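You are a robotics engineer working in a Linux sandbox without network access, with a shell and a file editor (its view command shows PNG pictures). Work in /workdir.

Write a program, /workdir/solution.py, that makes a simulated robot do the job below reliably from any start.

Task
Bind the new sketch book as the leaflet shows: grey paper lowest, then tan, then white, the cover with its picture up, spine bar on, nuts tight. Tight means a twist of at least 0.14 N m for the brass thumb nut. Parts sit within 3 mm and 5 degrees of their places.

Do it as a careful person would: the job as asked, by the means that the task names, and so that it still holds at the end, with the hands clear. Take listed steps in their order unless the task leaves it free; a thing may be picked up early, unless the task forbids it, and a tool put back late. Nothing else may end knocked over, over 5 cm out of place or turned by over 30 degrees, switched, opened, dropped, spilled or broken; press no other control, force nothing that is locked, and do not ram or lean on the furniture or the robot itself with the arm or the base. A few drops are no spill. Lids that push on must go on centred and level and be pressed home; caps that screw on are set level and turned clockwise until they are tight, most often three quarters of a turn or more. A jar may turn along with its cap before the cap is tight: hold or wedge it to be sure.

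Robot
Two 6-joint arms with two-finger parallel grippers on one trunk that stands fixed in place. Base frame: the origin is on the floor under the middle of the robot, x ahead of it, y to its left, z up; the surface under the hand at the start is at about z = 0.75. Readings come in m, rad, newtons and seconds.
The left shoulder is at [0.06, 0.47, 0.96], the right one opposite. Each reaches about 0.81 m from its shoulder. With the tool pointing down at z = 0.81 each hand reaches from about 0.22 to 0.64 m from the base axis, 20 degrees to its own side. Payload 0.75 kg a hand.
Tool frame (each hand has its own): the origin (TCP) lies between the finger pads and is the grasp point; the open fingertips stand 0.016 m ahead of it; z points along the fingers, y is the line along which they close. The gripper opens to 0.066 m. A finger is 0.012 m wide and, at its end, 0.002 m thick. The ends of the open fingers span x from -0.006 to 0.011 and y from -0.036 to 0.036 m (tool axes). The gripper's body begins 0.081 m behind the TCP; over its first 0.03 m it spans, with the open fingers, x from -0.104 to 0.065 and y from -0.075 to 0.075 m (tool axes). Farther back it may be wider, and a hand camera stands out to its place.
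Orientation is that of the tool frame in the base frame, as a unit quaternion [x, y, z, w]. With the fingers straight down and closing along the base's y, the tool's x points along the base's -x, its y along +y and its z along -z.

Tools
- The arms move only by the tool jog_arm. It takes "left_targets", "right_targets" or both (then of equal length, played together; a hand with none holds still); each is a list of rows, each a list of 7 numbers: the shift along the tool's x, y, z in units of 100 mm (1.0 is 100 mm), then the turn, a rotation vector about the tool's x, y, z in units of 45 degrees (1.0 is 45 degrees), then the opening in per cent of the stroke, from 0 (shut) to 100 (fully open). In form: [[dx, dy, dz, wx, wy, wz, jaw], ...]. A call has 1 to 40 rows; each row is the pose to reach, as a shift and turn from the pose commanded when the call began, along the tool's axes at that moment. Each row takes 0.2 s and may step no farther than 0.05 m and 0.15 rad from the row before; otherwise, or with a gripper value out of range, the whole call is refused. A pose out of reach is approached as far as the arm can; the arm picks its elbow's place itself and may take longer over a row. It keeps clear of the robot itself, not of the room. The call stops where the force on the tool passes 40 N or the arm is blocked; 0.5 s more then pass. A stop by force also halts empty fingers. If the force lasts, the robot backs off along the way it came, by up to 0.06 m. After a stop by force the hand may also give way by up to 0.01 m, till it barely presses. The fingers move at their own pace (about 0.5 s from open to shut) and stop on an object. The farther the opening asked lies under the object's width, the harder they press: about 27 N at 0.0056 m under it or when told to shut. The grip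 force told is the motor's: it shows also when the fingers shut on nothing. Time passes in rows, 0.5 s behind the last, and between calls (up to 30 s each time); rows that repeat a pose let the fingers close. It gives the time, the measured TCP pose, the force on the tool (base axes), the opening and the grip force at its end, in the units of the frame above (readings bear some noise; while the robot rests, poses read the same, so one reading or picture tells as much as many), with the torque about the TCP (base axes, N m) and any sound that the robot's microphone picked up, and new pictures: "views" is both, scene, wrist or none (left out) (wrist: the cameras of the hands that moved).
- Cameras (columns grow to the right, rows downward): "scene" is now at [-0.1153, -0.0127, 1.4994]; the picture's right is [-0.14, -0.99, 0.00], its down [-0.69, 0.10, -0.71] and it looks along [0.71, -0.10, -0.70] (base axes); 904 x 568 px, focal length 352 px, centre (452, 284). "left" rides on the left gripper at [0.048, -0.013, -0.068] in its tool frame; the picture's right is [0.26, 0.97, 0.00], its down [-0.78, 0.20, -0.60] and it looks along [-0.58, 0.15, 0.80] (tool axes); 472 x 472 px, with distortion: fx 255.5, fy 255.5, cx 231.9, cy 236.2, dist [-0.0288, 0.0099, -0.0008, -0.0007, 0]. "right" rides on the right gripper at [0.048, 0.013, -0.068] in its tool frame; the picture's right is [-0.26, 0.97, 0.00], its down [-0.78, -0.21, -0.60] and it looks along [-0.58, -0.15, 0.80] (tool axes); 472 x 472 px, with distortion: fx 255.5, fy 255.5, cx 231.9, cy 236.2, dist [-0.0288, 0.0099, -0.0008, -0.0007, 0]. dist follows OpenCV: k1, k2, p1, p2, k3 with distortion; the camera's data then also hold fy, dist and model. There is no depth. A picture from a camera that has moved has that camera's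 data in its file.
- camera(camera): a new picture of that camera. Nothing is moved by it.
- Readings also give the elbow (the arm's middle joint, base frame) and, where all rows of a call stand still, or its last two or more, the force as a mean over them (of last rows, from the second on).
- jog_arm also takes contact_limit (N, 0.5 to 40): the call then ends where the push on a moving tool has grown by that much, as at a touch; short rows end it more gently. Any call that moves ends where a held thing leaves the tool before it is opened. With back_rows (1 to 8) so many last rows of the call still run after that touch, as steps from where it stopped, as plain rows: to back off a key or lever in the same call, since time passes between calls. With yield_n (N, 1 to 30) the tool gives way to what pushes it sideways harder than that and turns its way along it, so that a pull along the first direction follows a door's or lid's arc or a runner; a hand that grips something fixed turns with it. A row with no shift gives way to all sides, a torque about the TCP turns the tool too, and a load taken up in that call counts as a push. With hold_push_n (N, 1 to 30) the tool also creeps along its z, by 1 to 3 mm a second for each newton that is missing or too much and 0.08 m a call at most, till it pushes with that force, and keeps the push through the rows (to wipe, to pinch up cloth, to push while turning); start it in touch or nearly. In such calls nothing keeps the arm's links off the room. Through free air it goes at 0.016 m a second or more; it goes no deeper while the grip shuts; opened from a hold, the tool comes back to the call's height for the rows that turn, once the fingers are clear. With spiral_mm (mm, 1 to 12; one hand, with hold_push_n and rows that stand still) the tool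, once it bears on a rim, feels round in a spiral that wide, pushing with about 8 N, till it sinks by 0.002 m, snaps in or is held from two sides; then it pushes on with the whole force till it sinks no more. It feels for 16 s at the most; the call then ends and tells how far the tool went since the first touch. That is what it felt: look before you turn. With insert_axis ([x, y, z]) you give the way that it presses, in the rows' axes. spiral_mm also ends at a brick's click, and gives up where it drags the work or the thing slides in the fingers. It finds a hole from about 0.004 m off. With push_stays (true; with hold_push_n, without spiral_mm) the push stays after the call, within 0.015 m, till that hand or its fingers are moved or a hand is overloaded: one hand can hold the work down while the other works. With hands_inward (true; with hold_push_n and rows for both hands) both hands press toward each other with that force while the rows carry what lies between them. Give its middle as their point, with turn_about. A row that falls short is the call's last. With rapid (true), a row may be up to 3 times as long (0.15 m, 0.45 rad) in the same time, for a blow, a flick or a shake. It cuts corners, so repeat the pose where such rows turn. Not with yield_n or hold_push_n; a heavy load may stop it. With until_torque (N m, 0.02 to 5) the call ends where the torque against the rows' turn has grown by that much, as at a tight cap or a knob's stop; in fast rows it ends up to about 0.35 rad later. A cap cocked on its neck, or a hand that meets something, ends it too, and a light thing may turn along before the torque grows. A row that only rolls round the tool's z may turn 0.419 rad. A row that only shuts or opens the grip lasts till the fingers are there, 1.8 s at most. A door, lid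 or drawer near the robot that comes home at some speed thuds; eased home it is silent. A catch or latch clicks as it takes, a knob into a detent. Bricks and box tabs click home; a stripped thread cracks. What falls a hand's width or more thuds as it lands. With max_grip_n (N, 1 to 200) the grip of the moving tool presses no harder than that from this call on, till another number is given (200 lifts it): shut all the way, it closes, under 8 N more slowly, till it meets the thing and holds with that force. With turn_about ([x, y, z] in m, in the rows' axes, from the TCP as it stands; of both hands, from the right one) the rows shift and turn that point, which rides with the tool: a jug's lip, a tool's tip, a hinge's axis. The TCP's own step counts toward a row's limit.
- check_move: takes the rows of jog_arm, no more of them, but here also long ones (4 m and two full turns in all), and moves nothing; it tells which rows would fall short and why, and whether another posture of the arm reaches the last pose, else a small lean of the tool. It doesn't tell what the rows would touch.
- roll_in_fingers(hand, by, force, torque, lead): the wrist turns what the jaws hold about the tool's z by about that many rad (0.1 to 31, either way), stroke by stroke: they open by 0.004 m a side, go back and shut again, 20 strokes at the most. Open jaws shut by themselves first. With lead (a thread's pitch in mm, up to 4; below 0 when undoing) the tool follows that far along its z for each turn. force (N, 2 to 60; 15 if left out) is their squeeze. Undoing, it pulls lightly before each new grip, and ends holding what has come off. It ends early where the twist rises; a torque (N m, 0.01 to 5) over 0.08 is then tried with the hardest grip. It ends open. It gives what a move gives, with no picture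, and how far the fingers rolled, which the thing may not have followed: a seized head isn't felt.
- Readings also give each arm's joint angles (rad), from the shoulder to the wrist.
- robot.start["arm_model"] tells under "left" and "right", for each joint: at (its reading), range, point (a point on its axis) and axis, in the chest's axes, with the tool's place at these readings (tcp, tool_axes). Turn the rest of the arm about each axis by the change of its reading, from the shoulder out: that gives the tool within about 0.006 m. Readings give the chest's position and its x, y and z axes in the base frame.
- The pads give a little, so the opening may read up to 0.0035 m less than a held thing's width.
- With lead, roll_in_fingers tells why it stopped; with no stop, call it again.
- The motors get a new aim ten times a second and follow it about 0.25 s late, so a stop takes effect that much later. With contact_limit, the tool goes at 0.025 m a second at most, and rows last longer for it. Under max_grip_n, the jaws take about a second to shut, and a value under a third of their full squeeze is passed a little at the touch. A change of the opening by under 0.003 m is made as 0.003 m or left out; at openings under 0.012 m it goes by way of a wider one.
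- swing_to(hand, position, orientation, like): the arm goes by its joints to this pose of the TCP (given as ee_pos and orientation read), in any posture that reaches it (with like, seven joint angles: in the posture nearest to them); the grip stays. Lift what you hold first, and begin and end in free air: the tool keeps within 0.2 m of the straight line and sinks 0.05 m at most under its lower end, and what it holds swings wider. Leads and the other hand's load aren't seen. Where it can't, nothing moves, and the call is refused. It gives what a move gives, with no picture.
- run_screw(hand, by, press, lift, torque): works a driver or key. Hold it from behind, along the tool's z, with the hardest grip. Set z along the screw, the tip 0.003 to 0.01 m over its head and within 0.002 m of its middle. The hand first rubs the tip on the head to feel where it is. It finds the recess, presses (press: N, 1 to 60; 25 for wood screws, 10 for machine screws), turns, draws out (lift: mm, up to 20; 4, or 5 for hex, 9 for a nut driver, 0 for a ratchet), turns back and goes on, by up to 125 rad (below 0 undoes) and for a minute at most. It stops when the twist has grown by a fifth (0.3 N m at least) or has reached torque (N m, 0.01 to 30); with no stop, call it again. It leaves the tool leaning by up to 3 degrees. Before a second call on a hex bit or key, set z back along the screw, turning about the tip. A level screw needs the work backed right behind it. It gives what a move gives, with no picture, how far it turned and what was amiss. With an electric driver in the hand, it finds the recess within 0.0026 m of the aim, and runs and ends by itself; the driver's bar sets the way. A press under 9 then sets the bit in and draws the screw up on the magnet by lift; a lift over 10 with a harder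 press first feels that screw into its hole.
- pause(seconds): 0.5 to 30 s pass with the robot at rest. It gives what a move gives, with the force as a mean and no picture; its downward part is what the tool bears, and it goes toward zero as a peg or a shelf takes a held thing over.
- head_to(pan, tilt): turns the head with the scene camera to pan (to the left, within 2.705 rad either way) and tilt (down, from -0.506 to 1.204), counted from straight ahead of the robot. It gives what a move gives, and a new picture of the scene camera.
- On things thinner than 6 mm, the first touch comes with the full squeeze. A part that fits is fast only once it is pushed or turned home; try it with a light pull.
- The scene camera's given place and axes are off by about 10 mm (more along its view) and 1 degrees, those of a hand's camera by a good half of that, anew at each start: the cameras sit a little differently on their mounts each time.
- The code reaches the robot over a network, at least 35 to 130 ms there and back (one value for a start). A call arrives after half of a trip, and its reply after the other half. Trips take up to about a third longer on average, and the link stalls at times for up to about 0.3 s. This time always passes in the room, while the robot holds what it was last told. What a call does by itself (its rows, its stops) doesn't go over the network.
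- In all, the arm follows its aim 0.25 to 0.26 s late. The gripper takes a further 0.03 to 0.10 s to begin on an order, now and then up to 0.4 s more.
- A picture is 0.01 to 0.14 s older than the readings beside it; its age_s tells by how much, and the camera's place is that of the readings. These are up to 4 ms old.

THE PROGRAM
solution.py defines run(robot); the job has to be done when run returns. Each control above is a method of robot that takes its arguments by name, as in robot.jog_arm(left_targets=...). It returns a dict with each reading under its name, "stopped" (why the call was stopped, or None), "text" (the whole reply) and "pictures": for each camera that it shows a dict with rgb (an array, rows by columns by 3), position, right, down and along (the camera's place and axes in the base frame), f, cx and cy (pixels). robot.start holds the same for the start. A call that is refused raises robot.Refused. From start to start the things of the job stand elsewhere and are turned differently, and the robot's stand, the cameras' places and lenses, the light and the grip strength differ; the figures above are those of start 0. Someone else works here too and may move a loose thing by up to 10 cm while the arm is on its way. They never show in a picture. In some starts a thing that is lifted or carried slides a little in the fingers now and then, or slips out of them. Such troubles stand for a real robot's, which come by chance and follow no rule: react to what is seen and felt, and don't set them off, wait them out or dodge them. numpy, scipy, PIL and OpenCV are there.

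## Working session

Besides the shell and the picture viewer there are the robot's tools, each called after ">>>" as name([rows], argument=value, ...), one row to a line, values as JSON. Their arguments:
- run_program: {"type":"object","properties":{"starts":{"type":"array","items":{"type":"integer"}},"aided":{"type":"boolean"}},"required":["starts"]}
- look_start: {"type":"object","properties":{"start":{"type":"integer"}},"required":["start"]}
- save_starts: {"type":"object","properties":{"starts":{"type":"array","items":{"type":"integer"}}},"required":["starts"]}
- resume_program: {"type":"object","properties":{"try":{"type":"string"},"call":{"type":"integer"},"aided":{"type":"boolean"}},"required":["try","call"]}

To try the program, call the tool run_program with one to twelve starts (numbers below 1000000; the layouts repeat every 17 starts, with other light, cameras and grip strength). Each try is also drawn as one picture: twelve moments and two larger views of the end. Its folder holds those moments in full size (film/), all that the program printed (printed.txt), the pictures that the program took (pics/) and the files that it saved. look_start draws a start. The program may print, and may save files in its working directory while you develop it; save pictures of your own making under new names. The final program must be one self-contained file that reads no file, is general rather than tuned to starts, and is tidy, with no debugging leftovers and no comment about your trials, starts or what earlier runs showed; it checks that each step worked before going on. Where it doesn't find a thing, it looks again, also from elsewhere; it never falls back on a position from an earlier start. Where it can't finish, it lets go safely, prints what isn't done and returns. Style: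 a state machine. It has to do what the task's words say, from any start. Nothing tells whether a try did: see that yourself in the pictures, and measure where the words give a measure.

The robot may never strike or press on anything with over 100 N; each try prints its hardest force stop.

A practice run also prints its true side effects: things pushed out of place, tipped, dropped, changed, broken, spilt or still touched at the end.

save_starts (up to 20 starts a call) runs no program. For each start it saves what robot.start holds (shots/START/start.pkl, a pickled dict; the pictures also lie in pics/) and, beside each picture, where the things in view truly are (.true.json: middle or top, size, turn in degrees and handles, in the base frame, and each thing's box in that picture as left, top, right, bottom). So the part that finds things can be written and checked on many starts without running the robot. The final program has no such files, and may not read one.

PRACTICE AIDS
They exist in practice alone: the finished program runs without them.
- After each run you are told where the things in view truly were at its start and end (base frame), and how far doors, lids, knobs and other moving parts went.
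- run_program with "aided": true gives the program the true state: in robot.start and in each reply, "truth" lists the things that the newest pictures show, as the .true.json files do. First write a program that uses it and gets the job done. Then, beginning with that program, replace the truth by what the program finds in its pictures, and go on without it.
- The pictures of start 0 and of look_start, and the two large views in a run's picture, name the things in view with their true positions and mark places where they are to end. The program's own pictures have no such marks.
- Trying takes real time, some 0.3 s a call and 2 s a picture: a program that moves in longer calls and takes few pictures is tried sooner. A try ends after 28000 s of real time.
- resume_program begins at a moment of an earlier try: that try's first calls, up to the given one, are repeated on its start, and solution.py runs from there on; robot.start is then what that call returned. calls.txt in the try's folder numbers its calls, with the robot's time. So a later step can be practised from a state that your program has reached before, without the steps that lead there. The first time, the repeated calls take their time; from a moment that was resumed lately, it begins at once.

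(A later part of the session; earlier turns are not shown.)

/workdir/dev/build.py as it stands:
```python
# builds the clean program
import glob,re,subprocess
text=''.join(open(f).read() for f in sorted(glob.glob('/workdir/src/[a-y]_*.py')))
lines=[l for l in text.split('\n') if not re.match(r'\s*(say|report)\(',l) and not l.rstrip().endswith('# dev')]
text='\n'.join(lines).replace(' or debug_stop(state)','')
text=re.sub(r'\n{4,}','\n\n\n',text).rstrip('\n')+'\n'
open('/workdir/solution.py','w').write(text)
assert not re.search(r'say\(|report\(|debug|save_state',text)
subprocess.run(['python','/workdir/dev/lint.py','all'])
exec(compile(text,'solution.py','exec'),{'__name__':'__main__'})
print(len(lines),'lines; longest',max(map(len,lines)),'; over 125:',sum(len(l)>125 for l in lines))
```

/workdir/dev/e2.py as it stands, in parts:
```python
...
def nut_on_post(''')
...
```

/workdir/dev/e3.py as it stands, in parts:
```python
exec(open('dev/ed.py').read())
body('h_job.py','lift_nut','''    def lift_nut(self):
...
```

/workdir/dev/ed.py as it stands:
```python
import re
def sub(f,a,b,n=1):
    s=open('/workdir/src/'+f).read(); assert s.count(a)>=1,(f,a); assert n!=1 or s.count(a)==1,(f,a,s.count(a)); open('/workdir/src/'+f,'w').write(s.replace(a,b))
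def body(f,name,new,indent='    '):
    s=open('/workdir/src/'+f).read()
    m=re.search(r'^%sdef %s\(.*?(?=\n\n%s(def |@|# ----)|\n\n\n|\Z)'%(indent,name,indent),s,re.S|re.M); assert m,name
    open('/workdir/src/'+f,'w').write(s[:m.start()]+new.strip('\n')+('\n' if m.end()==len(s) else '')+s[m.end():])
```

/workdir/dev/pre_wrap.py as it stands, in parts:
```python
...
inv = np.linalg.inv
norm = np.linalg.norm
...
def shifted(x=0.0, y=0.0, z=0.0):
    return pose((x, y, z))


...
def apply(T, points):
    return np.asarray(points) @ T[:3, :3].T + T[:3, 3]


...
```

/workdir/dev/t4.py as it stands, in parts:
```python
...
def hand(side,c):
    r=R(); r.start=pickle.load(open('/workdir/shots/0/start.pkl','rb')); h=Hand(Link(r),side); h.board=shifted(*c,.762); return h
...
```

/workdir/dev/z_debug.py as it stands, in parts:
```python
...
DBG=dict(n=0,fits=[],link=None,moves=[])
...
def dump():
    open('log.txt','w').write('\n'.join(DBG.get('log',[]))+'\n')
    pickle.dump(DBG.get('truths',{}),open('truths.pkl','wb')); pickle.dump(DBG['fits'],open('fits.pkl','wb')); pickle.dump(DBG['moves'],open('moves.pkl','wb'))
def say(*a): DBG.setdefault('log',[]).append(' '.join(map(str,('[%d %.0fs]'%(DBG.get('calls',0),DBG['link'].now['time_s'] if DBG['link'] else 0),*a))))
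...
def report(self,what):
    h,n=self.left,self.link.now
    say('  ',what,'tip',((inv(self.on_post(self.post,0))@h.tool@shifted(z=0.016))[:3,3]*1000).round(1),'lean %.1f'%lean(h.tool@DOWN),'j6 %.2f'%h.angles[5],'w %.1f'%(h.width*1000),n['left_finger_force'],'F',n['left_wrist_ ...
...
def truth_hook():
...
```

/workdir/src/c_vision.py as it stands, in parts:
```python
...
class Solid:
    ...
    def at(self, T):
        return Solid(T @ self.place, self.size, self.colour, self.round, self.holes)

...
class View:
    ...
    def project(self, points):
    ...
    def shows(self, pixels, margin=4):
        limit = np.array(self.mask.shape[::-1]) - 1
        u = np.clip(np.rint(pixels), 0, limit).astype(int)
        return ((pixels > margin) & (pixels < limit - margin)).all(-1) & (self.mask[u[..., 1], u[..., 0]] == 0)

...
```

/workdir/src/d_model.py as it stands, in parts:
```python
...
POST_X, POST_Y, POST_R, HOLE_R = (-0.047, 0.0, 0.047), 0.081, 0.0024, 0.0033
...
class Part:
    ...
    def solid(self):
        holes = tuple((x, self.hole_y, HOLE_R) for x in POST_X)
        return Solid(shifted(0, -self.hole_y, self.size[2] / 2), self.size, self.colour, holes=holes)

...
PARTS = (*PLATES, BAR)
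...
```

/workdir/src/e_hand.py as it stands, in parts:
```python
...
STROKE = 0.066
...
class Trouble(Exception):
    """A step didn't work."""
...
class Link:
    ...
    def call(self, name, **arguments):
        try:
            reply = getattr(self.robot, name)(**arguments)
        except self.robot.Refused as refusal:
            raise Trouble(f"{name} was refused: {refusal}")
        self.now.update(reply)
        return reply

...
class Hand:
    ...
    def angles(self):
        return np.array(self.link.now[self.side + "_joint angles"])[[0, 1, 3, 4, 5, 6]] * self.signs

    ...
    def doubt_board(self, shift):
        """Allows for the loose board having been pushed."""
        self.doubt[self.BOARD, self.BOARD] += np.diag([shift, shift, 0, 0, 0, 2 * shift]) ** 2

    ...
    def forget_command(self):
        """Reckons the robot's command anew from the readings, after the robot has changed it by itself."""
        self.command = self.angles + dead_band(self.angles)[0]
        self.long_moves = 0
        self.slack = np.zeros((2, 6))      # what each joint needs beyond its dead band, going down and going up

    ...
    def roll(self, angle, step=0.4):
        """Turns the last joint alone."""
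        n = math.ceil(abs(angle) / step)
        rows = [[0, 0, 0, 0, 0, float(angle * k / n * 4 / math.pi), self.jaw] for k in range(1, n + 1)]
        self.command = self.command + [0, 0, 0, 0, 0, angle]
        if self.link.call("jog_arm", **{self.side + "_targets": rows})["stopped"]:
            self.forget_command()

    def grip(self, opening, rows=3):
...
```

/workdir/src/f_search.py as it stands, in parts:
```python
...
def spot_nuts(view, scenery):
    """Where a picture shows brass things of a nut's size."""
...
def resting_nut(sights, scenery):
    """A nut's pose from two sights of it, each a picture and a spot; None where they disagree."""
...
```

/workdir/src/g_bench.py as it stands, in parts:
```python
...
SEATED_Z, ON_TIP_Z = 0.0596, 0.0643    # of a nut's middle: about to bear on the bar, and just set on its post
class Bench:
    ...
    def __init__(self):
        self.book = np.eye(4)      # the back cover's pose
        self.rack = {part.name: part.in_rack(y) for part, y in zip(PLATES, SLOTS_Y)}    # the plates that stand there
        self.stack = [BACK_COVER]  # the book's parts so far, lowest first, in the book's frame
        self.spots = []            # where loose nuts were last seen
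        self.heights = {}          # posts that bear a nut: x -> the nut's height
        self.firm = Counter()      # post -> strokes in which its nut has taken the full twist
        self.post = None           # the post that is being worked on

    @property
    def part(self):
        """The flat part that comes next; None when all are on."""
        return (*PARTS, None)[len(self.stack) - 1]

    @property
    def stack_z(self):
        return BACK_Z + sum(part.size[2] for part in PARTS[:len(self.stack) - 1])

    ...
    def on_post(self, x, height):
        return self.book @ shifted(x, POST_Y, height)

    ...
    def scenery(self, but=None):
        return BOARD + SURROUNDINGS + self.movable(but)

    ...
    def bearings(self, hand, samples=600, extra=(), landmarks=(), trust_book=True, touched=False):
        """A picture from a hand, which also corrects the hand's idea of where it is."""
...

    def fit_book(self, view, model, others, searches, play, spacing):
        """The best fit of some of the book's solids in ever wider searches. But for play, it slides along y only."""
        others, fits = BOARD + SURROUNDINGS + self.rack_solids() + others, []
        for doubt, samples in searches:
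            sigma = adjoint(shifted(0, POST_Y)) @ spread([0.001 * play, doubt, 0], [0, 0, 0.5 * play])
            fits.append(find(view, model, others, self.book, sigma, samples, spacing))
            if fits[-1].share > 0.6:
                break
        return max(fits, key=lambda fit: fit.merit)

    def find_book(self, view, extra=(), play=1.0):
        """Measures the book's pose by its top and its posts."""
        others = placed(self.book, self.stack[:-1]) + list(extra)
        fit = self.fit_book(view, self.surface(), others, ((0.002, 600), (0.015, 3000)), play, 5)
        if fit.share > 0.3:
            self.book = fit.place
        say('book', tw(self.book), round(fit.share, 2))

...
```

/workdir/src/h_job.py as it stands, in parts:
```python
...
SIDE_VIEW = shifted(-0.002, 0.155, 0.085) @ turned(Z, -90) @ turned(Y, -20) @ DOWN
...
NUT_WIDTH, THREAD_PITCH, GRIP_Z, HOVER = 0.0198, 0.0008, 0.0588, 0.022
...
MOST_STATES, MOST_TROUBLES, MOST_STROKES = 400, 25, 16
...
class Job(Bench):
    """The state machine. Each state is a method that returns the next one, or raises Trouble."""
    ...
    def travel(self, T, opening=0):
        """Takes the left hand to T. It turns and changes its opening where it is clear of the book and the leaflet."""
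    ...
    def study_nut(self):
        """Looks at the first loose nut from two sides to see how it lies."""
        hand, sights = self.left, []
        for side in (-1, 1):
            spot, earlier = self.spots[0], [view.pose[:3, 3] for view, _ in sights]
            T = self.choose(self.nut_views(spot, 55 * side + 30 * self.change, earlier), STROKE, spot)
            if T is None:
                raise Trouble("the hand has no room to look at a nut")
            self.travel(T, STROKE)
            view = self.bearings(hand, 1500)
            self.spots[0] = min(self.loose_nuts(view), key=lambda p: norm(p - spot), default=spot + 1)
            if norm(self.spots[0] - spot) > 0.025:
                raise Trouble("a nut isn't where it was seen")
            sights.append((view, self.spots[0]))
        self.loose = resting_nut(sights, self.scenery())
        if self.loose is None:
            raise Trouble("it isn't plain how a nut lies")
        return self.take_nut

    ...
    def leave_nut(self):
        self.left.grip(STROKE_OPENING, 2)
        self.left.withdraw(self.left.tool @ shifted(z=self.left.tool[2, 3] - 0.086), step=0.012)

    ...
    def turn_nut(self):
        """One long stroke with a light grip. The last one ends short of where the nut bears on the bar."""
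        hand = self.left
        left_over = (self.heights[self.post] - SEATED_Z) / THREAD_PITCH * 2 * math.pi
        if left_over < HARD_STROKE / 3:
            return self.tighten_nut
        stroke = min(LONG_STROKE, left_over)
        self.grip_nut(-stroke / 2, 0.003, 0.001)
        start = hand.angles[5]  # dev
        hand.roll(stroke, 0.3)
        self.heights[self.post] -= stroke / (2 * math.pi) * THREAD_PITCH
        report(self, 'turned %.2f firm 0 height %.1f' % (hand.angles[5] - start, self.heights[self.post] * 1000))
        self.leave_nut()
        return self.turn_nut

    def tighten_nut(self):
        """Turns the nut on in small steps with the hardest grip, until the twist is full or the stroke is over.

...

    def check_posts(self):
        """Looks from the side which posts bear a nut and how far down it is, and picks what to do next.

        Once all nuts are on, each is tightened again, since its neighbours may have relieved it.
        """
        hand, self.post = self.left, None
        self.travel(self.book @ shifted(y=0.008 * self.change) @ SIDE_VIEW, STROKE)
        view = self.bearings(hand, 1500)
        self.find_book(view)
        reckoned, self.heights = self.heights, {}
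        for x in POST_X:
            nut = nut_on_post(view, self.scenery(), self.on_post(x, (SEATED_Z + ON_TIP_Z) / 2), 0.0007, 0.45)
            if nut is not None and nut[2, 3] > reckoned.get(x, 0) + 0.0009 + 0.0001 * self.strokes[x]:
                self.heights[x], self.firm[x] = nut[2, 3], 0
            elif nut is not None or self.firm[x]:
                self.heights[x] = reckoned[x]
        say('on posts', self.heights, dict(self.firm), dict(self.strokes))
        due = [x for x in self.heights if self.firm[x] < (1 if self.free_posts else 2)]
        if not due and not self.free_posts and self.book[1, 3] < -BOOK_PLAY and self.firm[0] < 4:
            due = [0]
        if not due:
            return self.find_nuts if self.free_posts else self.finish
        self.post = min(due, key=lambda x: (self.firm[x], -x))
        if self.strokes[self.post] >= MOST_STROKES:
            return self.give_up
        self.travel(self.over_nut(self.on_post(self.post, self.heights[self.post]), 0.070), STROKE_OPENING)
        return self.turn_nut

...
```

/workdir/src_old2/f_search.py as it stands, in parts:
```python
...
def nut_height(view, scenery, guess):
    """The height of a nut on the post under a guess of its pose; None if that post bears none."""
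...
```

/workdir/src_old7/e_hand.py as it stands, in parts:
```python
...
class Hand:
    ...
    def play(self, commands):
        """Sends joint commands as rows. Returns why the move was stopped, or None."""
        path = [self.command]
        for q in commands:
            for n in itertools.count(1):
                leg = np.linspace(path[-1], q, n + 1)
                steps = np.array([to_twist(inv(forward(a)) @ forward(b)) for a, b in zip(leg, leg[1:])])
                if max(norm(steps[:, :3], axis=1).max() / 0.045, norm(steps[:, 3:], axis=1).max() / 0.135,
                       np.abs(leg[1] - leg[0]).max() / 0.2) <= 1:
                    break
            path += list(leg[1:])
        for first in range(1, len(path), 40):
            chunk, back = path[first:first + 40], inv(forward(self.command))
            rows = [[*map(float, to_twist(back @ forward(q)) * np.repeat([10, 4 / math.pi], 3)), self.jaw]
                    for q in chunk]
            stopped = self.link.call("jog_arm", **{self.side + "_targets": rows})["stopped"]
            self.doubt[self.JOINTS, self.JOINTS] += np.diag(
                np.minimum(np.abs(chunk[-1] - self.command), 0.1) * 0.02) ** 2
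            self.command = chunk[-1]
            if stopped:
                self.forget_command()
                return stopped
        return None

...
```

```bash
cd /workdir && cat > /tmp/e.py <<'E'
exec(open('dev/ed.py').read())
sub('src/e_hand.py','''        """Turns the last joint alone."""''','''        """Turns the last joint alone. Returns why it was stopped, or None. Fingers that slip off may push the board."""''')
sub('src/e_hand.py','''        if self.link.call("jog_arm", **{self.side + "_targets": rows})["stopped"]:
            self.forget_command()
''','''        stopped = self.link.call("jog_arm", **{self.side + "_targets": rows})["stopped"]
        if stopped:
            self.forget_command()
            self.doubt_board(0.015)
        return stopped
''')
sub('src/h_job.py','''        start = hand.angles[5]  # dev
        hand.roll(stroke, 0.3)
        self.heights[self.post] -= stroke / (2 * math.pi) * THREAD_PITCH
        report(self, 'turned %.2f firm 0 height %.1f' % (hand.angles[5] - start, self.heights[self.post] * 1000))
        self.leave_nut()
        return self.turn_nut
''','''        start = hand.angles[5]
        stopped = hand.roll(stroke, 0.3)
        self.heights[self.post] -= (hand.angles[5] - start) / (2 * math.pi) * THREAD_PITCH
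        report(self, 'turned %.2f firm 0 height %.1f' % (hand.angles[5] - start, self.heights[self.post] * 1000))
        self.leave_nut()
        if stopped:
            raise Trouble(f"a stroke was stopped: {stopped}")
        return self.turn_nut
''')
sub('src/h_job.py','''    def check_posts(self):
''','''    def side_view(self):
        """A picture from the side in which the fingers hide none of the posts' tips."""
        tips = np.array([[x + aside, POST_Y, ON_TIP_Z] for x in POST_X for aside in (-0.004, 0.004)])
        for _ in range(3):
            self.travel(self.book @ shifted(y=0.008 * self.change) @ SIDE_VIEW, STROKE)
            view = self.bearings(self.left, 1500)
            self.find_book(view)
            say('in sight', view.shows(view.project(apply(inv(view.pose) @ self.book, tips))).astype(int))
            if not self.left.lost and view.shows(view.project(apply(inv(view.pose) @ self.book, tips))).all():
                break
        if self.left.lost:
            raise Trouble("the board isn't where it was seen")
        return view

    def check_posts(self):
''')
sub('src/h_job.py','''        hand, self.post = self.left, None
        self.travel(self.book @ shifted(y=0.008 * self.change) @ SIDE_VIEW, STROKE)
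        view = self.bearings(hand, 1500)
        self.find_book(view)
        reckoned, self.heights = self.heights, {}
        for x in POST_X:
            nut = nut_on_post(view, self.scenery(), self.on_post(x, (SEATED_Z + ON_TIP_Z) / 2), 0.0007, 0.45)
            if nut is not None and nut[2, 3] > reckoned.get(x, 0) + 0.0009 + 0.0001 * self.strokes[x]:
                self.heights[x], self.firm[x] = nut[2, 3], 0
            elif nut is not None or self.firm[x]:
                self.heights[x] = reckoned[x]
''','''        self.post = None
        view = self.side_view()
        reckoned, self.heights = self.heights, {}
        for x in POST_X:
            height = self.nut_height(view, x)
            if height > reckoned.get(x, 0) + 0.0009 + 0.0001 * self.strokes[x]:
                self.heights[x], self.firm[x] = height, 0
            elif height or self.firm[x]:
                self.heights[x] = reckoned[x]
''')
sub('src/h_job.py','''        if self.strokes[self.post] >= MOST_STROKES:
            return self.give_up
        self.travel(''','''        return self.go_to_post if self.strokes[self.post] < MOST_STROKES else self.give_up

    def go_to_post(self):
        self.travel(''')
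sub('src/h_job.py','''        self.loose = resting_nut(sights, self.scenery())
''','''        for x in self.free_posts:
            if norm(self.spots[0][:2] - self.on_post(x, 0)[:2, 3]) < 0.02:
                height = min(self.nut_height(view, x) for view, _ in sights)
                say('on a post?', x, height)
                if height:
                    self.post, self.heights[x] = x, height
                    return self.go_to_post
        self.loose = resting_nut(sights, self.scenery())
''')
sub('src/h_job.py','''        """Looks at the first loose nut from two sides to see how it lies."""''','''        """Looks at the first loose nut from two sides to see how it lies. One that sits on a post isn't lifted."""''')
sub('src/g_bench.py','''    def fit_book(self''','''    def nut_height(self, view, x):
        """The height at which a picture shows a nut on a post; 0 if it shows none."""
        nut = nut_on_post(view, self.scenery(), self.on_post(x, (SEATED_Z + ON_TIP_Z) / 2), 0.0007, 0.45)
        return 0 if nut is None else nut[2, 3]

    def fit_book(self''')
E
python /tmp/e.py && diff -r src_old14 src | head -150; cat dev/x22.py; cat dev/z_debug.py; cat dev/mk.sh; grep -h -A6 "== check_posts" runs/{9[0-9],10[0-9]}_*/log.txt 2>/dev/null | grep -c "not placed"; grep -h "== check_posts" runs/{9[0-9],10[0-9]}_*/log.txt | wc -l
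```

```text
def run(robot):
    job=Job(robot); DBG['link']=job.link; truth_hook(); job.rack={}
    for part in PARTS: job.stack.append(part.solid.at(shifted(0,POST_Y,job.stack_z)))
    DBG['show']=('bras',)
    global debug_stop
    debug_stop=lambda s: len(job.heights)==3 or job.troubles>4
    try: job.run()
    finally: dump()
import pickle,time,os
np.set_printoptions(precision=4,suppress=True,linewidth=170)
def tw(T):
    t=to_twist(T); return '[%s | %s]'%(' '.join('%.1f'%x for x in t[:3]*1000),' '.join('%.1f'%x for x in t[3:]/DEG))
DBG=dict(n=0,fits=[],link=None,moves=[])
_view=Link.view
def view_(self,camera):
    v=_view(self,camera); DBG['n']+=1; v.n=DBG['n']; v.cam=camera; DBG['link']=self
    pickle.dump(dict(rgb=v.rgb,focal=v.focal,centre=v.centre,dist=v.dist,pose=v.pose),open('v%03d.pkl'%v.n,'wb')); return v
Link.view=view_
_call=Link.call
def call_(self,name,**kw):
    DBG['calls']=DBG.get('calls',0)+1
    r=_call(self,name,**kw)
    if r.get('stopped'): say('   STOPPED',name,r['stopped'])
    if name=='jog_arm' and 'out of reach' in r['text']: say('   SHORT',[l[:170] for l in r['text'].split('\n') if 'out of reach' in l])
    if 'sound' in r['text'] or 'heard' in r['text']: say('   SOUND',[l for l in r['text'].split('\n') if 'sound' in l or 'heard' in l])
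    return r
Link.call=call_
_locate=locate
def plain(s): return (s.corners,) if isinstance(s,Finger) else (s.place,s.size,s.colour,s.round,s.holes)
def locate(view,model,others,guess,sigma,*a,**k):
    fit=_locate(view,model,others,guess,sigma,*a,**k)
    n=getattr(view,'n',0)
    if not hasattr(view,'saved'):
        view.saved=True; pickle.dump(dict(rgb=view.rgb,focal=view.focal,centre=view.centre,dist=view.dist,pose=view.pose),open('v%03d.pkl'%n,'wb'))
    DBG['fits'].append(dict(n=n,model=[plain(s) for s in model],others=[plain(s) for s in others],guess=guess,sigma=sigma,pose=view.pose,place=fit.place.copy(),share=fit.share,mask=np.packbits(view.mask),a=a,k=k))
    if True: (print if DBG.get('verbose',False) else DBG.setdefault('log',[]).append)('    fit %d v%d %s %d solids share %.2f n %d cost %.1f moved %s'%(len(DBG['fits'])-1,n,getattr(view,'cam','')[:1],len(model),fit.share,fit.count,fit.cost,tw(inv(guess)@fit.place)))
    return fit
_play=Hand.play
def play_(self,commands):
    q0,c0=self.angles,self.command.copy(); r=_play(self,commands)
    DBG['moves'].append(dict(side=self.side,q0=q0,c0=c0,q=self.angles,c=self.command.copy(),n=len(commands),t=self.link.now['time_s'],w=self.width)); return r
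Hand.play=play_
def dump():
    open('log.txt','w').write('\n'.join(DBG.get('log',[]))+'\n')
    pickle.dump(DBG.get('truths',{}),open('truths.pkl','wb')); pickle.dump(DBG['fits'],open('fits.pkl','wb')); pickle.dump(DBG['moves'],open('moves.pkl','wb'))
def say(*a): DBG.setdefault('log',[]).append(' '.join(map(str,('[%d %.0fs]'%(DBG.get('calls',0),DBG['link'].now['time_s'] if DBG['link'] else 0),*a))))
def debug_stop(state):
    DBG['nstates']=DBG.get('nstates',0)+1
    if state.__name__ in DBG.get('until',()) or DBG['nstates']>=DBG.get('maxn',9999):
        save_state(state.__self__,state.__name__); return True
def report(self,what):
    h,n=self.left,self.link.now
    say('  ',what,'tip',((inv(self.on_post(self.post,0))@h.tool@shifted(z=0.016))[:3,3]*1000).round(1),'lean %.1f'%lean(h.tool@DOWN),'j6 %.2f'%h.angles[5],'w %.1f'%(h.width*1000),n['left_finger_force'],'F',n['left_wrist_force'],'Tz %.2f'%np.dot(n['left_torque'],-h.tool[:3,2]))
def state_of(job):
    return dict(book=job.book,rack=job.rack,stack=[plain(p) for p in job.stack],held=job.held,hands={h.side:{k:v for k,v in h.__dict__.items() if k!='link'} for h in(job.left,job.right)},extra={k:v for k,v in job.__dict__.items() if k not in('link','left','right','book','rack','stack','held') and not callable(v)})
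def restore(job,s):
    job.book,job.rack,job.held=s['book'],s['rack'],s['held']; job.stack=[Solid(*t) for t in s['stack']]
    job.__dict__.update(s['extra'])
    for h in(job.left,job.right): h.__dict__.update(s['hands'][h.side])
def save_state(job,name):
    pickle.dump((state_of(job),name),open('state%03d.pkl'%DBG.get('calls',0),'wb'))
def truth_hook():
    call=Link.call
    def c2(self,name,**kw):
        r=call(self,name,**kw)
        if name=='camera' and r.get('truth') and DBG.get('truth',True):
            DBG.setdefault('truths',{})[DBG['n']+1]=r['truth']
            say('     truth',' '.join('%s%s y%s t%s'%(x['name'][:4],x['centre'],x['yaw'],x['tilt']) for x in r['truth'] if x['name'][:4] in DBG.get('show',('bras','back','spin'))))
        return r
    Link.call=c2
#!/bin/bash
cd /workdir; cat src/[a-y]_*.py "$@" > solution.py; python dev/lint.py; python -c "exec(open('solution.py').read())"
0
11Traceback (most recent call last):
  File "/tmp/e.py", line 2, in <module>
    sub('src/e_hand.py','''        """Turns the last joint alone."""''','''        """Turns the last joint alone. Returns why it was stopped, or None. Fingers that slip off may push the board."""''')
    ~~~^^^^^^^^^^^^^^^^^^^^^^^^^^^^^^^^^^^^^^^^^^^^^^^^^^^^^^^^^^^^^^^^^^^^^^^^^^^^^^^^^^^^^^^^^^^^^^^^^^^^^^^^^^^^^^^^^^^^^^^^^^^^^^^^^^^^^^^^^^^^^^^^^^^^^^^^^^^^^^^^^^^^^^^^^^^^^^^^^^^^^^^^^^^^^^^^
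  File "<string>", line 3, in sub
FileNotFoundError: [Errno 2] No such file or directory: '/workdir/src/src/e_hand.py'
grep: runs/9[0-9]_*/log.txt: No such file or directory
```

```bash
cd /workdir && cat dev/ed.py && sed -i "s#sub('src/#sub('#" /tmp/e.py && python /tmp/e.py && diff -r src_old14 src | head -150; ls -d runs/*/log.txt | wc -l;  ls -d runs/*/log.txt | tail -30 | tr '\n' ' '
```

```text
import re
def sub(f,a,b,n=1):
    s=open('/workdir/src/'+f).read(); assert s.count(a)>=1,(f,a); assert n!=1 or s.count(a)==1,(f,a,s.count(a)); open('/workdir/src/'+f,'w').write(s.replace(a,b))
def body(f,name,new,indent='    '):
    s=open('/workdir/src/'+f).read()
    m=re.search(r'^%sdef %s\(.*?(?=\n\n%s(def |@|# ----)|\n\n\n|\Z)'%(indent,name,indent),s,re.S|re.M); assert m,name
    open('/workdir/src/'+f,'w').write(s[:m.start()]+new.strip('\n')+('\n' if m.end()==len(s) else '')+s[m.end():])
diff -r src_old14/e_hand.py src/e_hand.py
417c417
<         """Turns the last joint alone."""
---
>         """Turns the last joint alone. Returns why it was stopped, or None. Fingers that slip off may push the board."""
421c421,422
<         if self.link.call("jog_arm", **{self.side + "_targets": rows})["stopped"]:
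---
>         stopped = self.link.call("jog_arm", **{self.side + "_targets": rows})["stopped"]
>         if stopped:
422a424,425
>             self.doubt_board(0.015)
>         return stopped
diff -r src_old14/g_bench.py src/g_bench.py
95a96,100
>     def nut_height(self, view, x):
>         """The height at which a picture shows a nut on a post; 0 if it shows none."""
>         nut = nut_on_post(view, self.scenery(), self.on_post(x, (SEATED_Z + ON_TIP_Z) / 2), 0.0007, 0.45)
>         return 0 if nut is None else nut[2, 3]
> 
diff -r src_old14/h_job.py src/h_job.py
592c592
<         """Looks at the first loose nut from two sides to see how it lies."""
---
>         """Looks at the first loose nut from two sides to see how it lies. One that sits on a post isn't lifted."""
604a605,611
>         for x in self.free_posts:
>             if norm(self.spots[0][:2] - self.on_post(x, 0)[:2, 3]) < 0.02:
>                 height = min(self.nut_height(view, x) for view, _ in sights)
>                 say('on a post?', x, height)
>                 if height:
>                     self.post, self.heights[x] = x, height
>                     return self.go_to_post
873,875c880,882
<         start = hand.angles[5]  # dev
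<         hand.roll(stroke, 0.3)
<         self.heights[self.post] -= stroke / (2 * math.pi) * THREAD_PITCH
---
>         start = hand.angles[5]
>         stopped = hand.roll(stroke, 0.3)
>         self.heights[self.post] -= (hand.angles[5] - start) / (2 * math.pi) * THREAD_PITCH
877a885,886
>         if stopped:
>             raise Trouble(f"a stroke was stopped: {stopped}")
899a909,922
>     def side_view(self):
>         """A picture from the side in which the fingers hide none of the posts' tips."""
>         tips = np.array([[x + aside, POST_Y, ON_TIP_Z] for x in POST_X for aside in (-0.004, 0.004)])
>         for _ in range(3):
>             self.travel(self.book @ shifted(y=0.008 * self.change) @ SIDE_VIEW, STROKE)
>             view = self.bearings(self.left, 1500)
>             self.find_book(view)
>             say('in sight', view.shows(view.project(apply(inv(view.pose) @ self.book, tips))).astype(int))
>             if not self.left.lost and view.shows(view.project(apply(inv(view.pose) @ self.book, tips))).all():
>                 break
>         if self.left.lost:
>             raise Trouble("the board isn't where it was seen")
>         return view
> 
905,908c928,929
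<         hand, self.post = self.left, None
<         self.travel(self.book @ shifted(y=0.008 * self.change) @ SIDE_VIEW, STROKE)
<         view = self.bearings(hand, 1500)
<         self.find_book(view)
---
>         self.post = None
>         view = self.side_view()
911,914c932,935
<             nut = nut_on_post(view, self.scenery(), self.on_post(x, (SEATED_Z + ON_TIP_Z) / 2), 0.0007, 0.45)
<             if nut is not None and nut[2, 3] > reckoned.get(x, 0) + 0.0009 + 0.0001 * self.strokes[x]:
<                 self.heights[x], self.firm[x] = nut[2, 3], 0
<             elif nut is not None or self.firm[x]:
---
>             height = self.nut_height(view, x)
>             if height > reckoned.get(x, 0) + 0.0009 + 0.0001 * self.strokes[x]:
>                 self.heights[x], self.firm[x] = height, 0
>             elif height or self.firm[x]:
923,924c944,946
<         if self.strokes[self.post] >= MOST_STROKES:
<             return self.give_up
---
>         return self.go_to_post if self.strokes[self.post] < MOST_STROKES else self.give_up
> 
>     def go_to_post(self):
243
runs/080_start122/log.txt runs/081_start125/log.txt runs/082_start11/log.txt runs/083_start0/log.txt runs/084_start3/log.txt runs/085_start4/log.txt runs/086_start7/log.txt runs/087_start8/log.txt runs/088_start9/log.txt runs/089_start7/log.txt runs/090_start11/log.txt runs/091_start5/log.txt runs/092_start2/log.txt runs/093_start10/log.txt runs/094_start10/log.txt runs/095_start10/log.txt runs/096_start7/log.txt runs/097_start11/log.txt runs/098_start10/log.txt runs/099_start7/log.txt runs/100_start10/log.txt runs/101_start7/log.txt runs/102_start7/log.txt runs/103_start83/log.txt runs/104_start63/log.txt runs/105_start83/log.txt runs/106_start63/log.txt runs/108_start136/log.txt runs/109_start133/log.txt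 runs/110_start133/log.txt 
```

```bash
cd /workdir && cat > dev/x23.py <<'E'
def run(robot):
    job=Job(robot); DBG['link']=job.link; truth_hook(); job.rack={}
    for part in PARTS: job.stack.append(part.solid.at(shifted(0,POST_Y,job.stack_z)))
    DBG['show']=('bras',)
    near=min(POST_X)
    for x in POST_X:
        job.heights[x]=ON_TIP_Z-0.0003 if x==near else SEATED_Z
        job.firm[x]=int(x!=near)
    real=job.check_posts
    def check_posts():
        job.check_posts=real
        real()
        job.left.board=shifted(0.018,-0.014)@job.left.board; job.left.doubt_board(0.015)
        say('== perturbed')
        real()
        print('heights',job.heights)
        job.heights.pop(near); job.post=None
        job.spots=[job.on_post(near,0.06)[:3,3]]
        return job.find_nuts
    job.check_posts=check_posts
    try: job.run()
    finally: dump()
E
dev/mk.sh dev/z_debug.py dev/x23.py
```

```text
(no output)
```

>>> resume_program(try="111_start142", call=648)

```text
start 142: the program ran to its end; ended at 1193 s after 286 calls; force stops 0; side effects: none; picture: runs/113_start142/film.png
truly, at the start (base frame, m): back cover with posts middle [0.425, -0.095, 0.804], turned -90.0 degrees; grey paper block middle [0.415, -0.345, 0.86], turned 167.0 degrees; tan paper block middle [0.415, -0.435, 0.86], turned 143.0 degrees; white paper block middle [0.415, -0.3, 0.86], turned 152.0 degrees; front cover with daisies middle [0.415, -0.388, 0.863], turned 90.0 degrees; spine bar middle [0.415, 0.08, 0.776], turned -90.0 degrees; brass thumb nut middle [0.299, 0.025, 0.769], turned -146.0 degrees; brass thumb nut middle [0.373, 0.123, 0.769], turned 121.0 degrees; brass thumb nut middle [0.422, 0.293, 0.756], turned 125.0 degrees; binding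 drawing board middle [0.515, -0.13, 0.773], turned -90.0 degrees; leaflet middle [0.672, -0.13, 0.895], turned -90.0 degrees
truly, at the end (base frame, m): back cover with posts middle [0.407, -0.081, 0.804], turned -90.0 degrees; grey paper block middle [0.407, -0.079, 0.792], turned -90.0 degrees; tan paper block middle [0.406, -0.078, 0.797], turned -90.0 degrees; white paper block middle [0.406, -0.078, 0.802], turned -90.0 degrees; front cover with daisies middle [0.406, -0.08, 0.806], turned -90.0 degrees; spine bar middle [0.407, 0.0, 0.811], turned -89.0 degrees; brass thumb nut middle [0.407, 0.0, 0.821], turned 151.0 degrees; brass thumb nut middle [0.36, 0.0, 0.821], turned 51.0 degrees; brass thumb nut middle [0.454, 0.001, 0.821], turned 111.0 degrees; binding drawing board middle [0.497, -0.115, 0.773], turned -89.0 degrees
heights {-0.047: 0.064, 0.0: 0.0596, 0.047: 0.0596}
find_nuts: no loose nut is found
The sketch book is bound.
```

```bash
cd /workdir && grep -v "^    fit" runs/113_start142/log.txt | cut -c1-170 | head -70; grep "in sight" runs/113_start142/log.txt
```

```text
[0 842s] == find_board
[8 853s] == survey
[20 870s] == take_up
[20 870s] == check_posts
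[23 876s] book [0.2 0.3 0.0 | -0.0 -0.0 0.5] 0.69
[23 876s] in sight [1 1 1 1 1 1]
[23 876s]   post [-0.3 0.2 2.1 | -0.0 -0.0 0.0] 0.76 True
[23 876s]   post [-0.1 0.3 -2.7 | -0.0 -0.0 0.0] 0.66 True
[23 876s]   post [0.3 0.1 -2.4 | -0.0 -0.0 0.0] 0.71 True
[23 876s] on posts {-0.047: 0.064, 0.0: 0.0596, 0.047: 0.0596} {-0.047: 0, 0.0: 1, 0.047: 1} {}
[23 876s] == perturbed
[27 880s] book [-0.2 0.2 0.0 | 0.0 -0.0 0.2] 0.71
[27 880s] in sight [0 0 1 1 1 1]
[31 884s] book [-0.0 0.0 0.0 | -0.0 -0.0 0.3] 0.69
[31 884s] in sight [1 1 1 1 1 1]
[31 884s]   post [-0.2 0.0 2.0 | -0.0 -0.0 0.0] 0.77 True
[31 884s]   post [-0.0 0.0 -2.7 | -0.0 -0.0 0.0] 0.7 True
[31 884s]   post [0.2 0.0 -2.4 | -0.0 -0.0 0.0] 0.69 True
[31 884s] on posts {-0.047: 0.064, 0.0: 0.0596, 0.047: 0.0596} {-0.047: 0, 0.0: 1, 0.047: 1} {}
[31 884s] == find_nuts
[48 915s] spots []
[48 915s] TROUBLE no loose nut is found
[48 915s] == recover
[48 915s] == take_up
[48 915s] == check_posts
[51 923s] book [0.5 -0.6 0.0 | -0.0 -0.0 0.6] 0.62
[51 923s] in sight [1 1 1 1 1 1]
[51 923s]   post [-0.5 0.2 2.0 | -0.0 0.0 0.0] 0.75 True
[51 923s]   post [-0.2 -0.0 -2.8 | -0.0 0.0 0.0] 0.67 True
[51 923s]   post [0.1 0.0 -2.5 | -0.0 0.0 0.0] 0.67 True
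[51 923s] on posts {-0.047: np.float64(0.06394176482684602), 0.0: 0.0596, 0.047: 0.0596} {-0.047: 0, 0.0: 1, 0.047: 1} {}
[51 923s] == go_to_post
[54 930s] == turn_nut
[56 932s] book [0.5 -0.7 0.0 | -0.0 -0.0 0.6] 0.4
[56 932s]   post [-0.0 0.2 0.7 | -0.0 -0.0 -0.0] 0.57 True
[56 932s] nut on post [-47.5  80.3  63.9] 0
[58 934s]    low tip [ 0.   1.6 61.7] lean 0.3 j6 -2.68 w 29.9 0.1 F [3.1, -4.3, -1.9] Tz 0.02
[60 936s]    shut tip [ 0.   1.6 61.7] lean 0.3 j6 -2.69 w 19.8 9.1 F [-3.2, 7.8, 2.3] Tz 0.02
[61 940s]    turned 5.39 firm 0 height 63.3 tip [-0.5  1.7 57.9] lean 0.2 j6 2.70 w 19.6 8.2 F [-2.8, 5.2, 0.1] Tz 0.03
[63 943s] == turn_nut
[65 946s] book [0.5 0.2 0.0 | -0.0 -0.0 0.6] 0.43
[65 946s]   post [-0.1 0.4 0.9 | -0.0 0.0 -0.0] 0.5 True
[65 946s] nut on post [-47.6  81.5  63.3] 0
[66 948s]    low tip [-0.5  1.4 58.9] lean 0.1 j6 -2.68 w 30.4 0.1 F [1.4, -3.1, 2.6] Tz 0.01
[67 949s]    shut tip [-0.8  1.2 58.9] lean 0.1 j6 -2.68 w 20.0 8.8 F [1.5, -2.6, 3.3] Tz -0.00
[68 954s]    turned 5.39 firm 0 height 62.6 tip [-0.6  0.9 58.3] lean 0.1 j6 2.71 w 19.8 8.7 F [-0.2, 2.1, 0.3] Tz 0.05
[70 956s] == turn_nut
[72 959s] book [0.5 0.4 0.0 | -0.0 -0.0 0.6] 0.41
[72 959s]   post [-0.1 0.4 0.7 | -0.0 0.0 -0.0] 0.56 True
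[72 959s] nut on post [-47.6  81.6  62.6] 0
[73 961s]    low tip [-0.5  2.  59.2] lean 0.2 j6 -2.69 w 29.7 0.0 F [0.1, -0.9, 2.1] Tz 0.04
[74 962s]    shut tip [-0.1  2.1 58.1] lean 0.1 j6 -2.69 w 20.0 8.2 F [-1.6, 0.4, 1.8] Tz 0.03
[75 966s]    turned 5.39 firm 0 height 61.9 tip [-0.5  0.6 56.4] lean 0.1 j6 2.70 w 19.6 7.2 F [-0.2, -2.1, 1.5] Tz 0.04
[77 968s] == turn_nut
[79 972s] book [0.5 0.8 0.0 | -0.0 -0.0 0.6] 0.46
[79 972s]   post [0.1 0.4 0.8 | -0.0 -0.0 -0.0] 0.58 True
[79 972s] nut on post [-47.5  82.   61.9] 0
[80 974s]    low tip [ 0.9  3.2 57.6] lean 0.2 j6 -2.69 w 30.6 0.1 F [0.5, -1.5, 2.2] Tz -0.00
[81 975s]    shut tip [ 0.4  1.8 57. ] lean 0.1 j6 -2.69 w 20.0 9.2 F [3.8, -5.1, 5.4] Tz 0.03
[82 979s]    turned 5.39 firm 0 height 61.2 tip [-1.   1.  56.8] lean 0.1 j6 2.70 w 19.6 8.3 F [-5.5, 8.0, 0.4] Tz 0.04
[84 981s] == turn_nut
[86 984s] book [0.5 0.7 0.0 | -0.0 -0.0 0.6] 0.42
[86 984s]   post [-0.0 0.4 0.8 | 0.0 0.0 -0.0] 0.53 True
[86 984s] nut on post [-47.6  81.9  61.2] 0
[87 986s]    low tip [-1.3  1.9 59.9] lean 0.3 j6 -2.69 w 29.7 0.1 F [0.8, -3.8, 2.7] Tz 0.01
[88 987s]    shut tip [-0.8  2.4 59.6] lean 0.3 j6 -2.68 w 19.8 8.7 F [0.7, -1.6, 0.3] Tz -0.02
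[89 992s]    turned 5.39 firm 0 height 60.5 tip [-1.   0.7 60.3] lean 0.4 j6 2.71 w 19.3 7.9 F [0.1, -1.6, -0.3] Tz 0.05
[91 993s] == turn_nut
[93 997s] book [0.5 0.9 0.0 | -0.0 -0.0 0.6] 0.36
[93 997s]   post [0.0 0.2 1.0 | -0.0 -0.0 -0.0] 0.5 True
[23 876s] in sight [1 1 1 1 1 1]
[27 880s] in sight [0 0 1 1 1 1]
[31 884s] in sight [1 1 1 1 1 1]
[51 923s] in sight [1 1 1 1 1 1]
[136 1042s] in sight [1 1 1 1 1 1]
[173 1077s] in sight [1 1 1 1 1 1]
[202 1108s] in sight [1 1 1 1 1 1]
[243 1147s] in sight [1 1 1 1 1 1]
[284 1187s] in sight [1 1 1 1 1 1]
```

```bash
cd /workdir && cat > dev/x24.py <<'E'
def run(robot):
    job=Job(robot); DBG['link']=job.link; truth_hook(); job.rack={}
    for part in PARTS: job.stack.append(part.solid.at(shifted(0,POST_Y,job.stack_z)))
    near=min(POST_X)
    for x in POST_X:
        job.heights[x]=ON_TIP_Z-0.0003 if x==near else SEATED_Z
        job.firm[x]=int(x!=near)
    real=job.check_posts
    job.loose_nuts=lambda view:[p for p in spot_nuts(view,job.scenery()) if all(norm(p[:2]-job.on_post(x,0)[:2,3])>0.011 for x in job.heights)]
    def check_posts():
        job.check_posts=real
        real()
        job.heights.pop(near); job.post=None
        return job.find_nuts
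    job.check_posts=check_posts
    DBG['until']=('tighten_nut','take_nut')
    try: job.run()
    finally: dump()
E
dev/mk.sh dev/z_debug.py dev/x24.py
```

```text
(no output)
```

>>> resume_program(try="111_start142", call=648)

```text
start 142: the program ran to its end; ended at 1000 s after 95 calls; force stops 0; side effects: none; picture: runs/114_start142/film.png
truly, at the start (base frame, m): back cover with posts middle [0.425, -0.095, 0.804], turned -90.0 degrees; grey paper block middle [0.415, -0.345, 0.86], turned 167.0 degrees; tan paper block middle [0.415, -0.435, 0.86], turned 143.0 degrees; white paper block middle [0.415, -0.3, 0.86], turned 152.0 degrees; front cover with daisies middle [0.415, -0.388, 0.863], turned 90.0 degrees; spine bar middle [0.415, 0.08, 0.776], turned -90.0 degrees; brass thumb nut middle [0.299, 0.025, 0.769], turned -146.0 degrees; brass thumb nut middle [0.373, 0.123, 0.769], turned 121.0 degrees; brass thumb nut middle [0.422, 0.293, 0.756], turned 125.0 degrees; binding drawing board middle [0.515, -0.13, 0.773], turned -90.0 degrees; leaflet middle [0.672, -0.13, 0.895], turned -90.0 degrees
truly, at the end (base frame, m): back cover with posts middle [0.406, -0.081, 0.804], turned -90.0 degrees; grey paper block middle [0.406, -0.079, 0.792], turned -90.0 degrees; tan paper block middle [0.405, -0.078, 0.797], turned -90.0 degrees; front cover with daisies middle [0.405, -0.08, 0.806], turned -90.0 degrees; spine bar middle [0.405, 0.0, 0.811], turned -89.0 degrees; brass thumb nut middle [0.406, 0.0, 0.821], turned 158.0 degrees; brass thumb nut middle [0.359, 0.0, 0.821], turned 62.0 degrees; brass thumb nut middle [0.453, 0.001, 0.821], turned 114.0 degrees; binding drawing board middle [0.497, -0.115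, 0.773], turned -89.0 degrees; leaflet middle [0.654, -0.114, 0.895], turned -89.0 degrees
```

```bash
cd /workdir && grep -v "^    fit" runs/114_start142/log.txt | cut -c1-170 | head -36
```

```text
[0 842s] == find_board
[8 853s] == survey
[20 870s] == take_up
[20 870s] == check_posts
[23 876s] book [0.5 0.4 0.0 | 0.0 0.0 0.6] 0.7
[23 876s] in sight [1 1 1 1 1 1]
[23 876s]   post [-0.3 0.2 2.1 | 0.0 0.0 -0.0] 0.76 True
[23 876s]   post [0.0 0.2 -2.7 | 0.0 0.0 -0.0] 0.65 True
[23 876s]   post [0.2 -0.0 -2.5 | 0.0 0.0 -0.0] 0.7 True
[23 876s] on posts {-0.047: 0.064, 0.0: 0.0596, 0.047: 0.0596} {-0.047: 0, 0.0: 1, 0.047: 1} {}
[23 876s] == find_nuts
[30 888s] spots [[-0.047, 0.078, 0.06]]
[30 888s] == study_nut
[36 899s]   post [0.3 1.0 3.4 | -0.0 0.0 0.0] 0.95 True
[36 899s]   post [-0.5 0.7 2.4 | 0.0 -0.0 -0.0] 0.68 True
[36 899s] on a post? -0.047 0.06438416225833493
[36 899s] == go_to_post
[38 904s] == turn_nut
[40 906s] book [0.5 -0.4 -0.0 | 0.0 0.0 0.6] 0.5
[40 906s]   post [-0.0 0.3 0.6 | 0.0 0.0 0.0] 0.57 True
[40 906s] nut on post [-47.5  80.6  64.4] 0
[44 910s]    low tip [-0.   2.9 59.6] lean 0.1 j6 -2.68 w 29.9 0.0 F [-4.1, 8.0, 0.7] Tz -0.04
[46 912s]    shut tip [-0.9  3.1 58.8] lean 0.4 j6 -2.69 w 19.8 9.1 F [-3.0, 3.8, 3.2] Tz 0.03
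[47 916s]    turned 5.38 firm 0 height 63.7 tip [-0.3  1.4 58.7] lean 0.3 j6 2.69 w 19.3 8.3 F [-1.1, 2.8, 4.2] Tz 0.03
[49 918s] == turn_nut
[51 922s] book [0.5 -0.4 -0.0 | 0.0 0.0 0.6] 0.27
[51 922s]   post [-0.9 0.8 0.2 | -0.0 0.0 0.0] 0.52 True
[51 922s] nut on post [-48.3  81.   63.7] 0
[53 924s]    low tip [-1.1  3.3 59.7] lean 0.1 j6 -2.67 w 30.4 0.0 F [-1.6, 2.7, 1.9] Tz 0.02
[55 926s]    shut tip [-1.2  3.5 59.7] lean 0.2 j6 -2.67 w 20.0 9.2 F [-1.4, 1.7, 2.6] Tz 0.01
[56 930s]    turned 5.39 firm 0 height 63.0 tip [-1.   2.4 58.3] lean 0.2 j6 2.71 w 19.8 8.1 F [-2.7, 3.3, 0.4] Tz 0.05
[58 933s] == turn_nut
[60 936s] book [0.5 0.8 -0.0 | 0.0 -0.0 0.6] 0.4
[60 936s]   post [-0.1 0.2 0.7 | -0.0 -0.0 -0.0] 0.5 True
[60 936s] nut on post [-47.5  81.8  63. ] 0
[61 938s]    low tip [-0.6  2.6 58.3] lean 0.2 j6 -2.69 w 29.7 0.1 F [-3.2, 4.0, 2.2] Tz 0.04
```

```bash
cd /workdir && for f in runs/*/log.txt; do grep -v "^    fit" $f | grep -A2 "== check_posts" | grep -c "not placed"; done | sort | uniq -c; cat runs/*/log.txt | grep -c "== check_posts"; python dev/build.py | tail -3 && awk 'length>120' solution.py | wc -l; grep -n "say(\|report(\|# dev\|truth\|open(" solution.py | head; cp solution.py dev/final_v6.py; diff dev/final_v5.py solution.py
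```

```text
    244 0
      1 2
742
unused: ['run']
unused attrs: []
2292 lines; longest 120 ; over 125: 0
0
966c966
<         """Turns the last joint alone."""
---
>         """Turns the last joint alone. Returns why it was stopped, or None. Fingers that slip off may push the board."""
970c970,971
<         if self.link.call("jog_arm", **{self.side + "_targets": rows})["stopped"]:
---
>         stopped = self.link.call("jog_arm", **{self.side + "_targets": rows})["stopped"]
>         if stopped:
971a973,974
>             self.doubt_board(0.015)
>         return stopped
1281a1285,1289
>     def nut_height(self, view, x):
>         """The height at which a picture shows a nut on a post; 0 if it shows none."""
>         nut = nut_on_post(view, self.scenery(), self.on_post(x, (SEATED_Z + ON_TIP_Z) / 2), 0.0007, 0.45)
>         return 0 if nut is None else nut[2, 3]
> 
1892c1900
<         """Looks at the first loose nut from two sides to see how it lies."""
---
>         """Looks at the first loose nut from two sides to see how it lies. One that sits on a post isn't lifted."""
1904a1913,1918
>         for x in self.free_posts:
>             if norm(self.spots[0][:2] - self.on_post(x, 0)[:2, 3]) < 0.02:
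>                 height = min(self.nut_height(view, x) for view, _ in sights)
>                 if height:
>                     self.post, self.heights[x] = x, height
>                     return self.go_to_post
2160,2161c2174,2176
<         hand.roll(stroke, 0.3)
<         self.heights[self.post] -= stroke / (2 * math.pi) * THREAD_PITCH
---
>         start = hand.angles[5]
>         stopped = hand.roll(stroke, 0.3)
>         self.heights[self.post] -= (hand.angles[5] - start) / (2 * math.pi) * THREAD_PITCH
2162a2178,2179
>         if stopped:
>             raise Trouble(f"a stroke was stopped: {stopped}")
2182a2200,2212
>     def side_view(self):
>         """A picture from the side in which the fingers hide none of the posts' tips."""
>         tips = np.array([[x + aside, POST_Y, ON_TIP_Z] for x in POST_X for aside in (-0.004, 0.004)])
>         for _ in range(3):
>             self.travel(self.book @ shifted(y=0.008 * self.change) @ SIDE_VIEW, STROKE)
>             view = self.bearings(self.left, 1500)
>             self.find_book(view)
>             if not self.left.lost and view.shows(view.project(apply(inv(view.pose) @ self.book, tips))).all():
>                 break
>         if self.left.lost:
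>             raise Trouble("the board isn't where it was seen")
>         return view
> 
2188,2191c2218,2219
<         hand, self.post = self.left, None
<         self.travel(self.book @ shifted(y=0.008 * self.change) @ SIDE_VIEW, STROKE)
<         view = self.bearings(hand, 1500)
<         self.find_book(view)
---
>         self.post = None
>         view = self.side_view()
2194,2197c2222,2225
<             nut = nut_on_post(view, self.scenery(), self.on_post(x, (SEATED_Z + ON_TIP_Z) / 2), 0.0007, 0.45)
<             if nut is not None and nut[2, 3] > reckoned.get(x, 0) + 0.0009 + 0.0001 * self.strokes[x]:
<                 self.heights[x], self.firm[x] = nut[2, 3], 0
<             elif nut is not None or self.firm[x]:
---
>             height = self.nut_height(view, x)
>             if height > reckoned.get(x, 0) + 0.0009 + 0.0001 * self.strokes[x]:
>                 self.heights[x], self.firm[x] = height, 0
>             elif height or self.firm[x]:
2205,2206c2233,2235
<         if self.strokes[self.post] >= MOST_STROKES:
<             return self.give_up
---
>         return self.go_to_post if self.strokes[self.post] < MOST_STROKES else self.give_up
> 
>     def go_to_post(self):
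```

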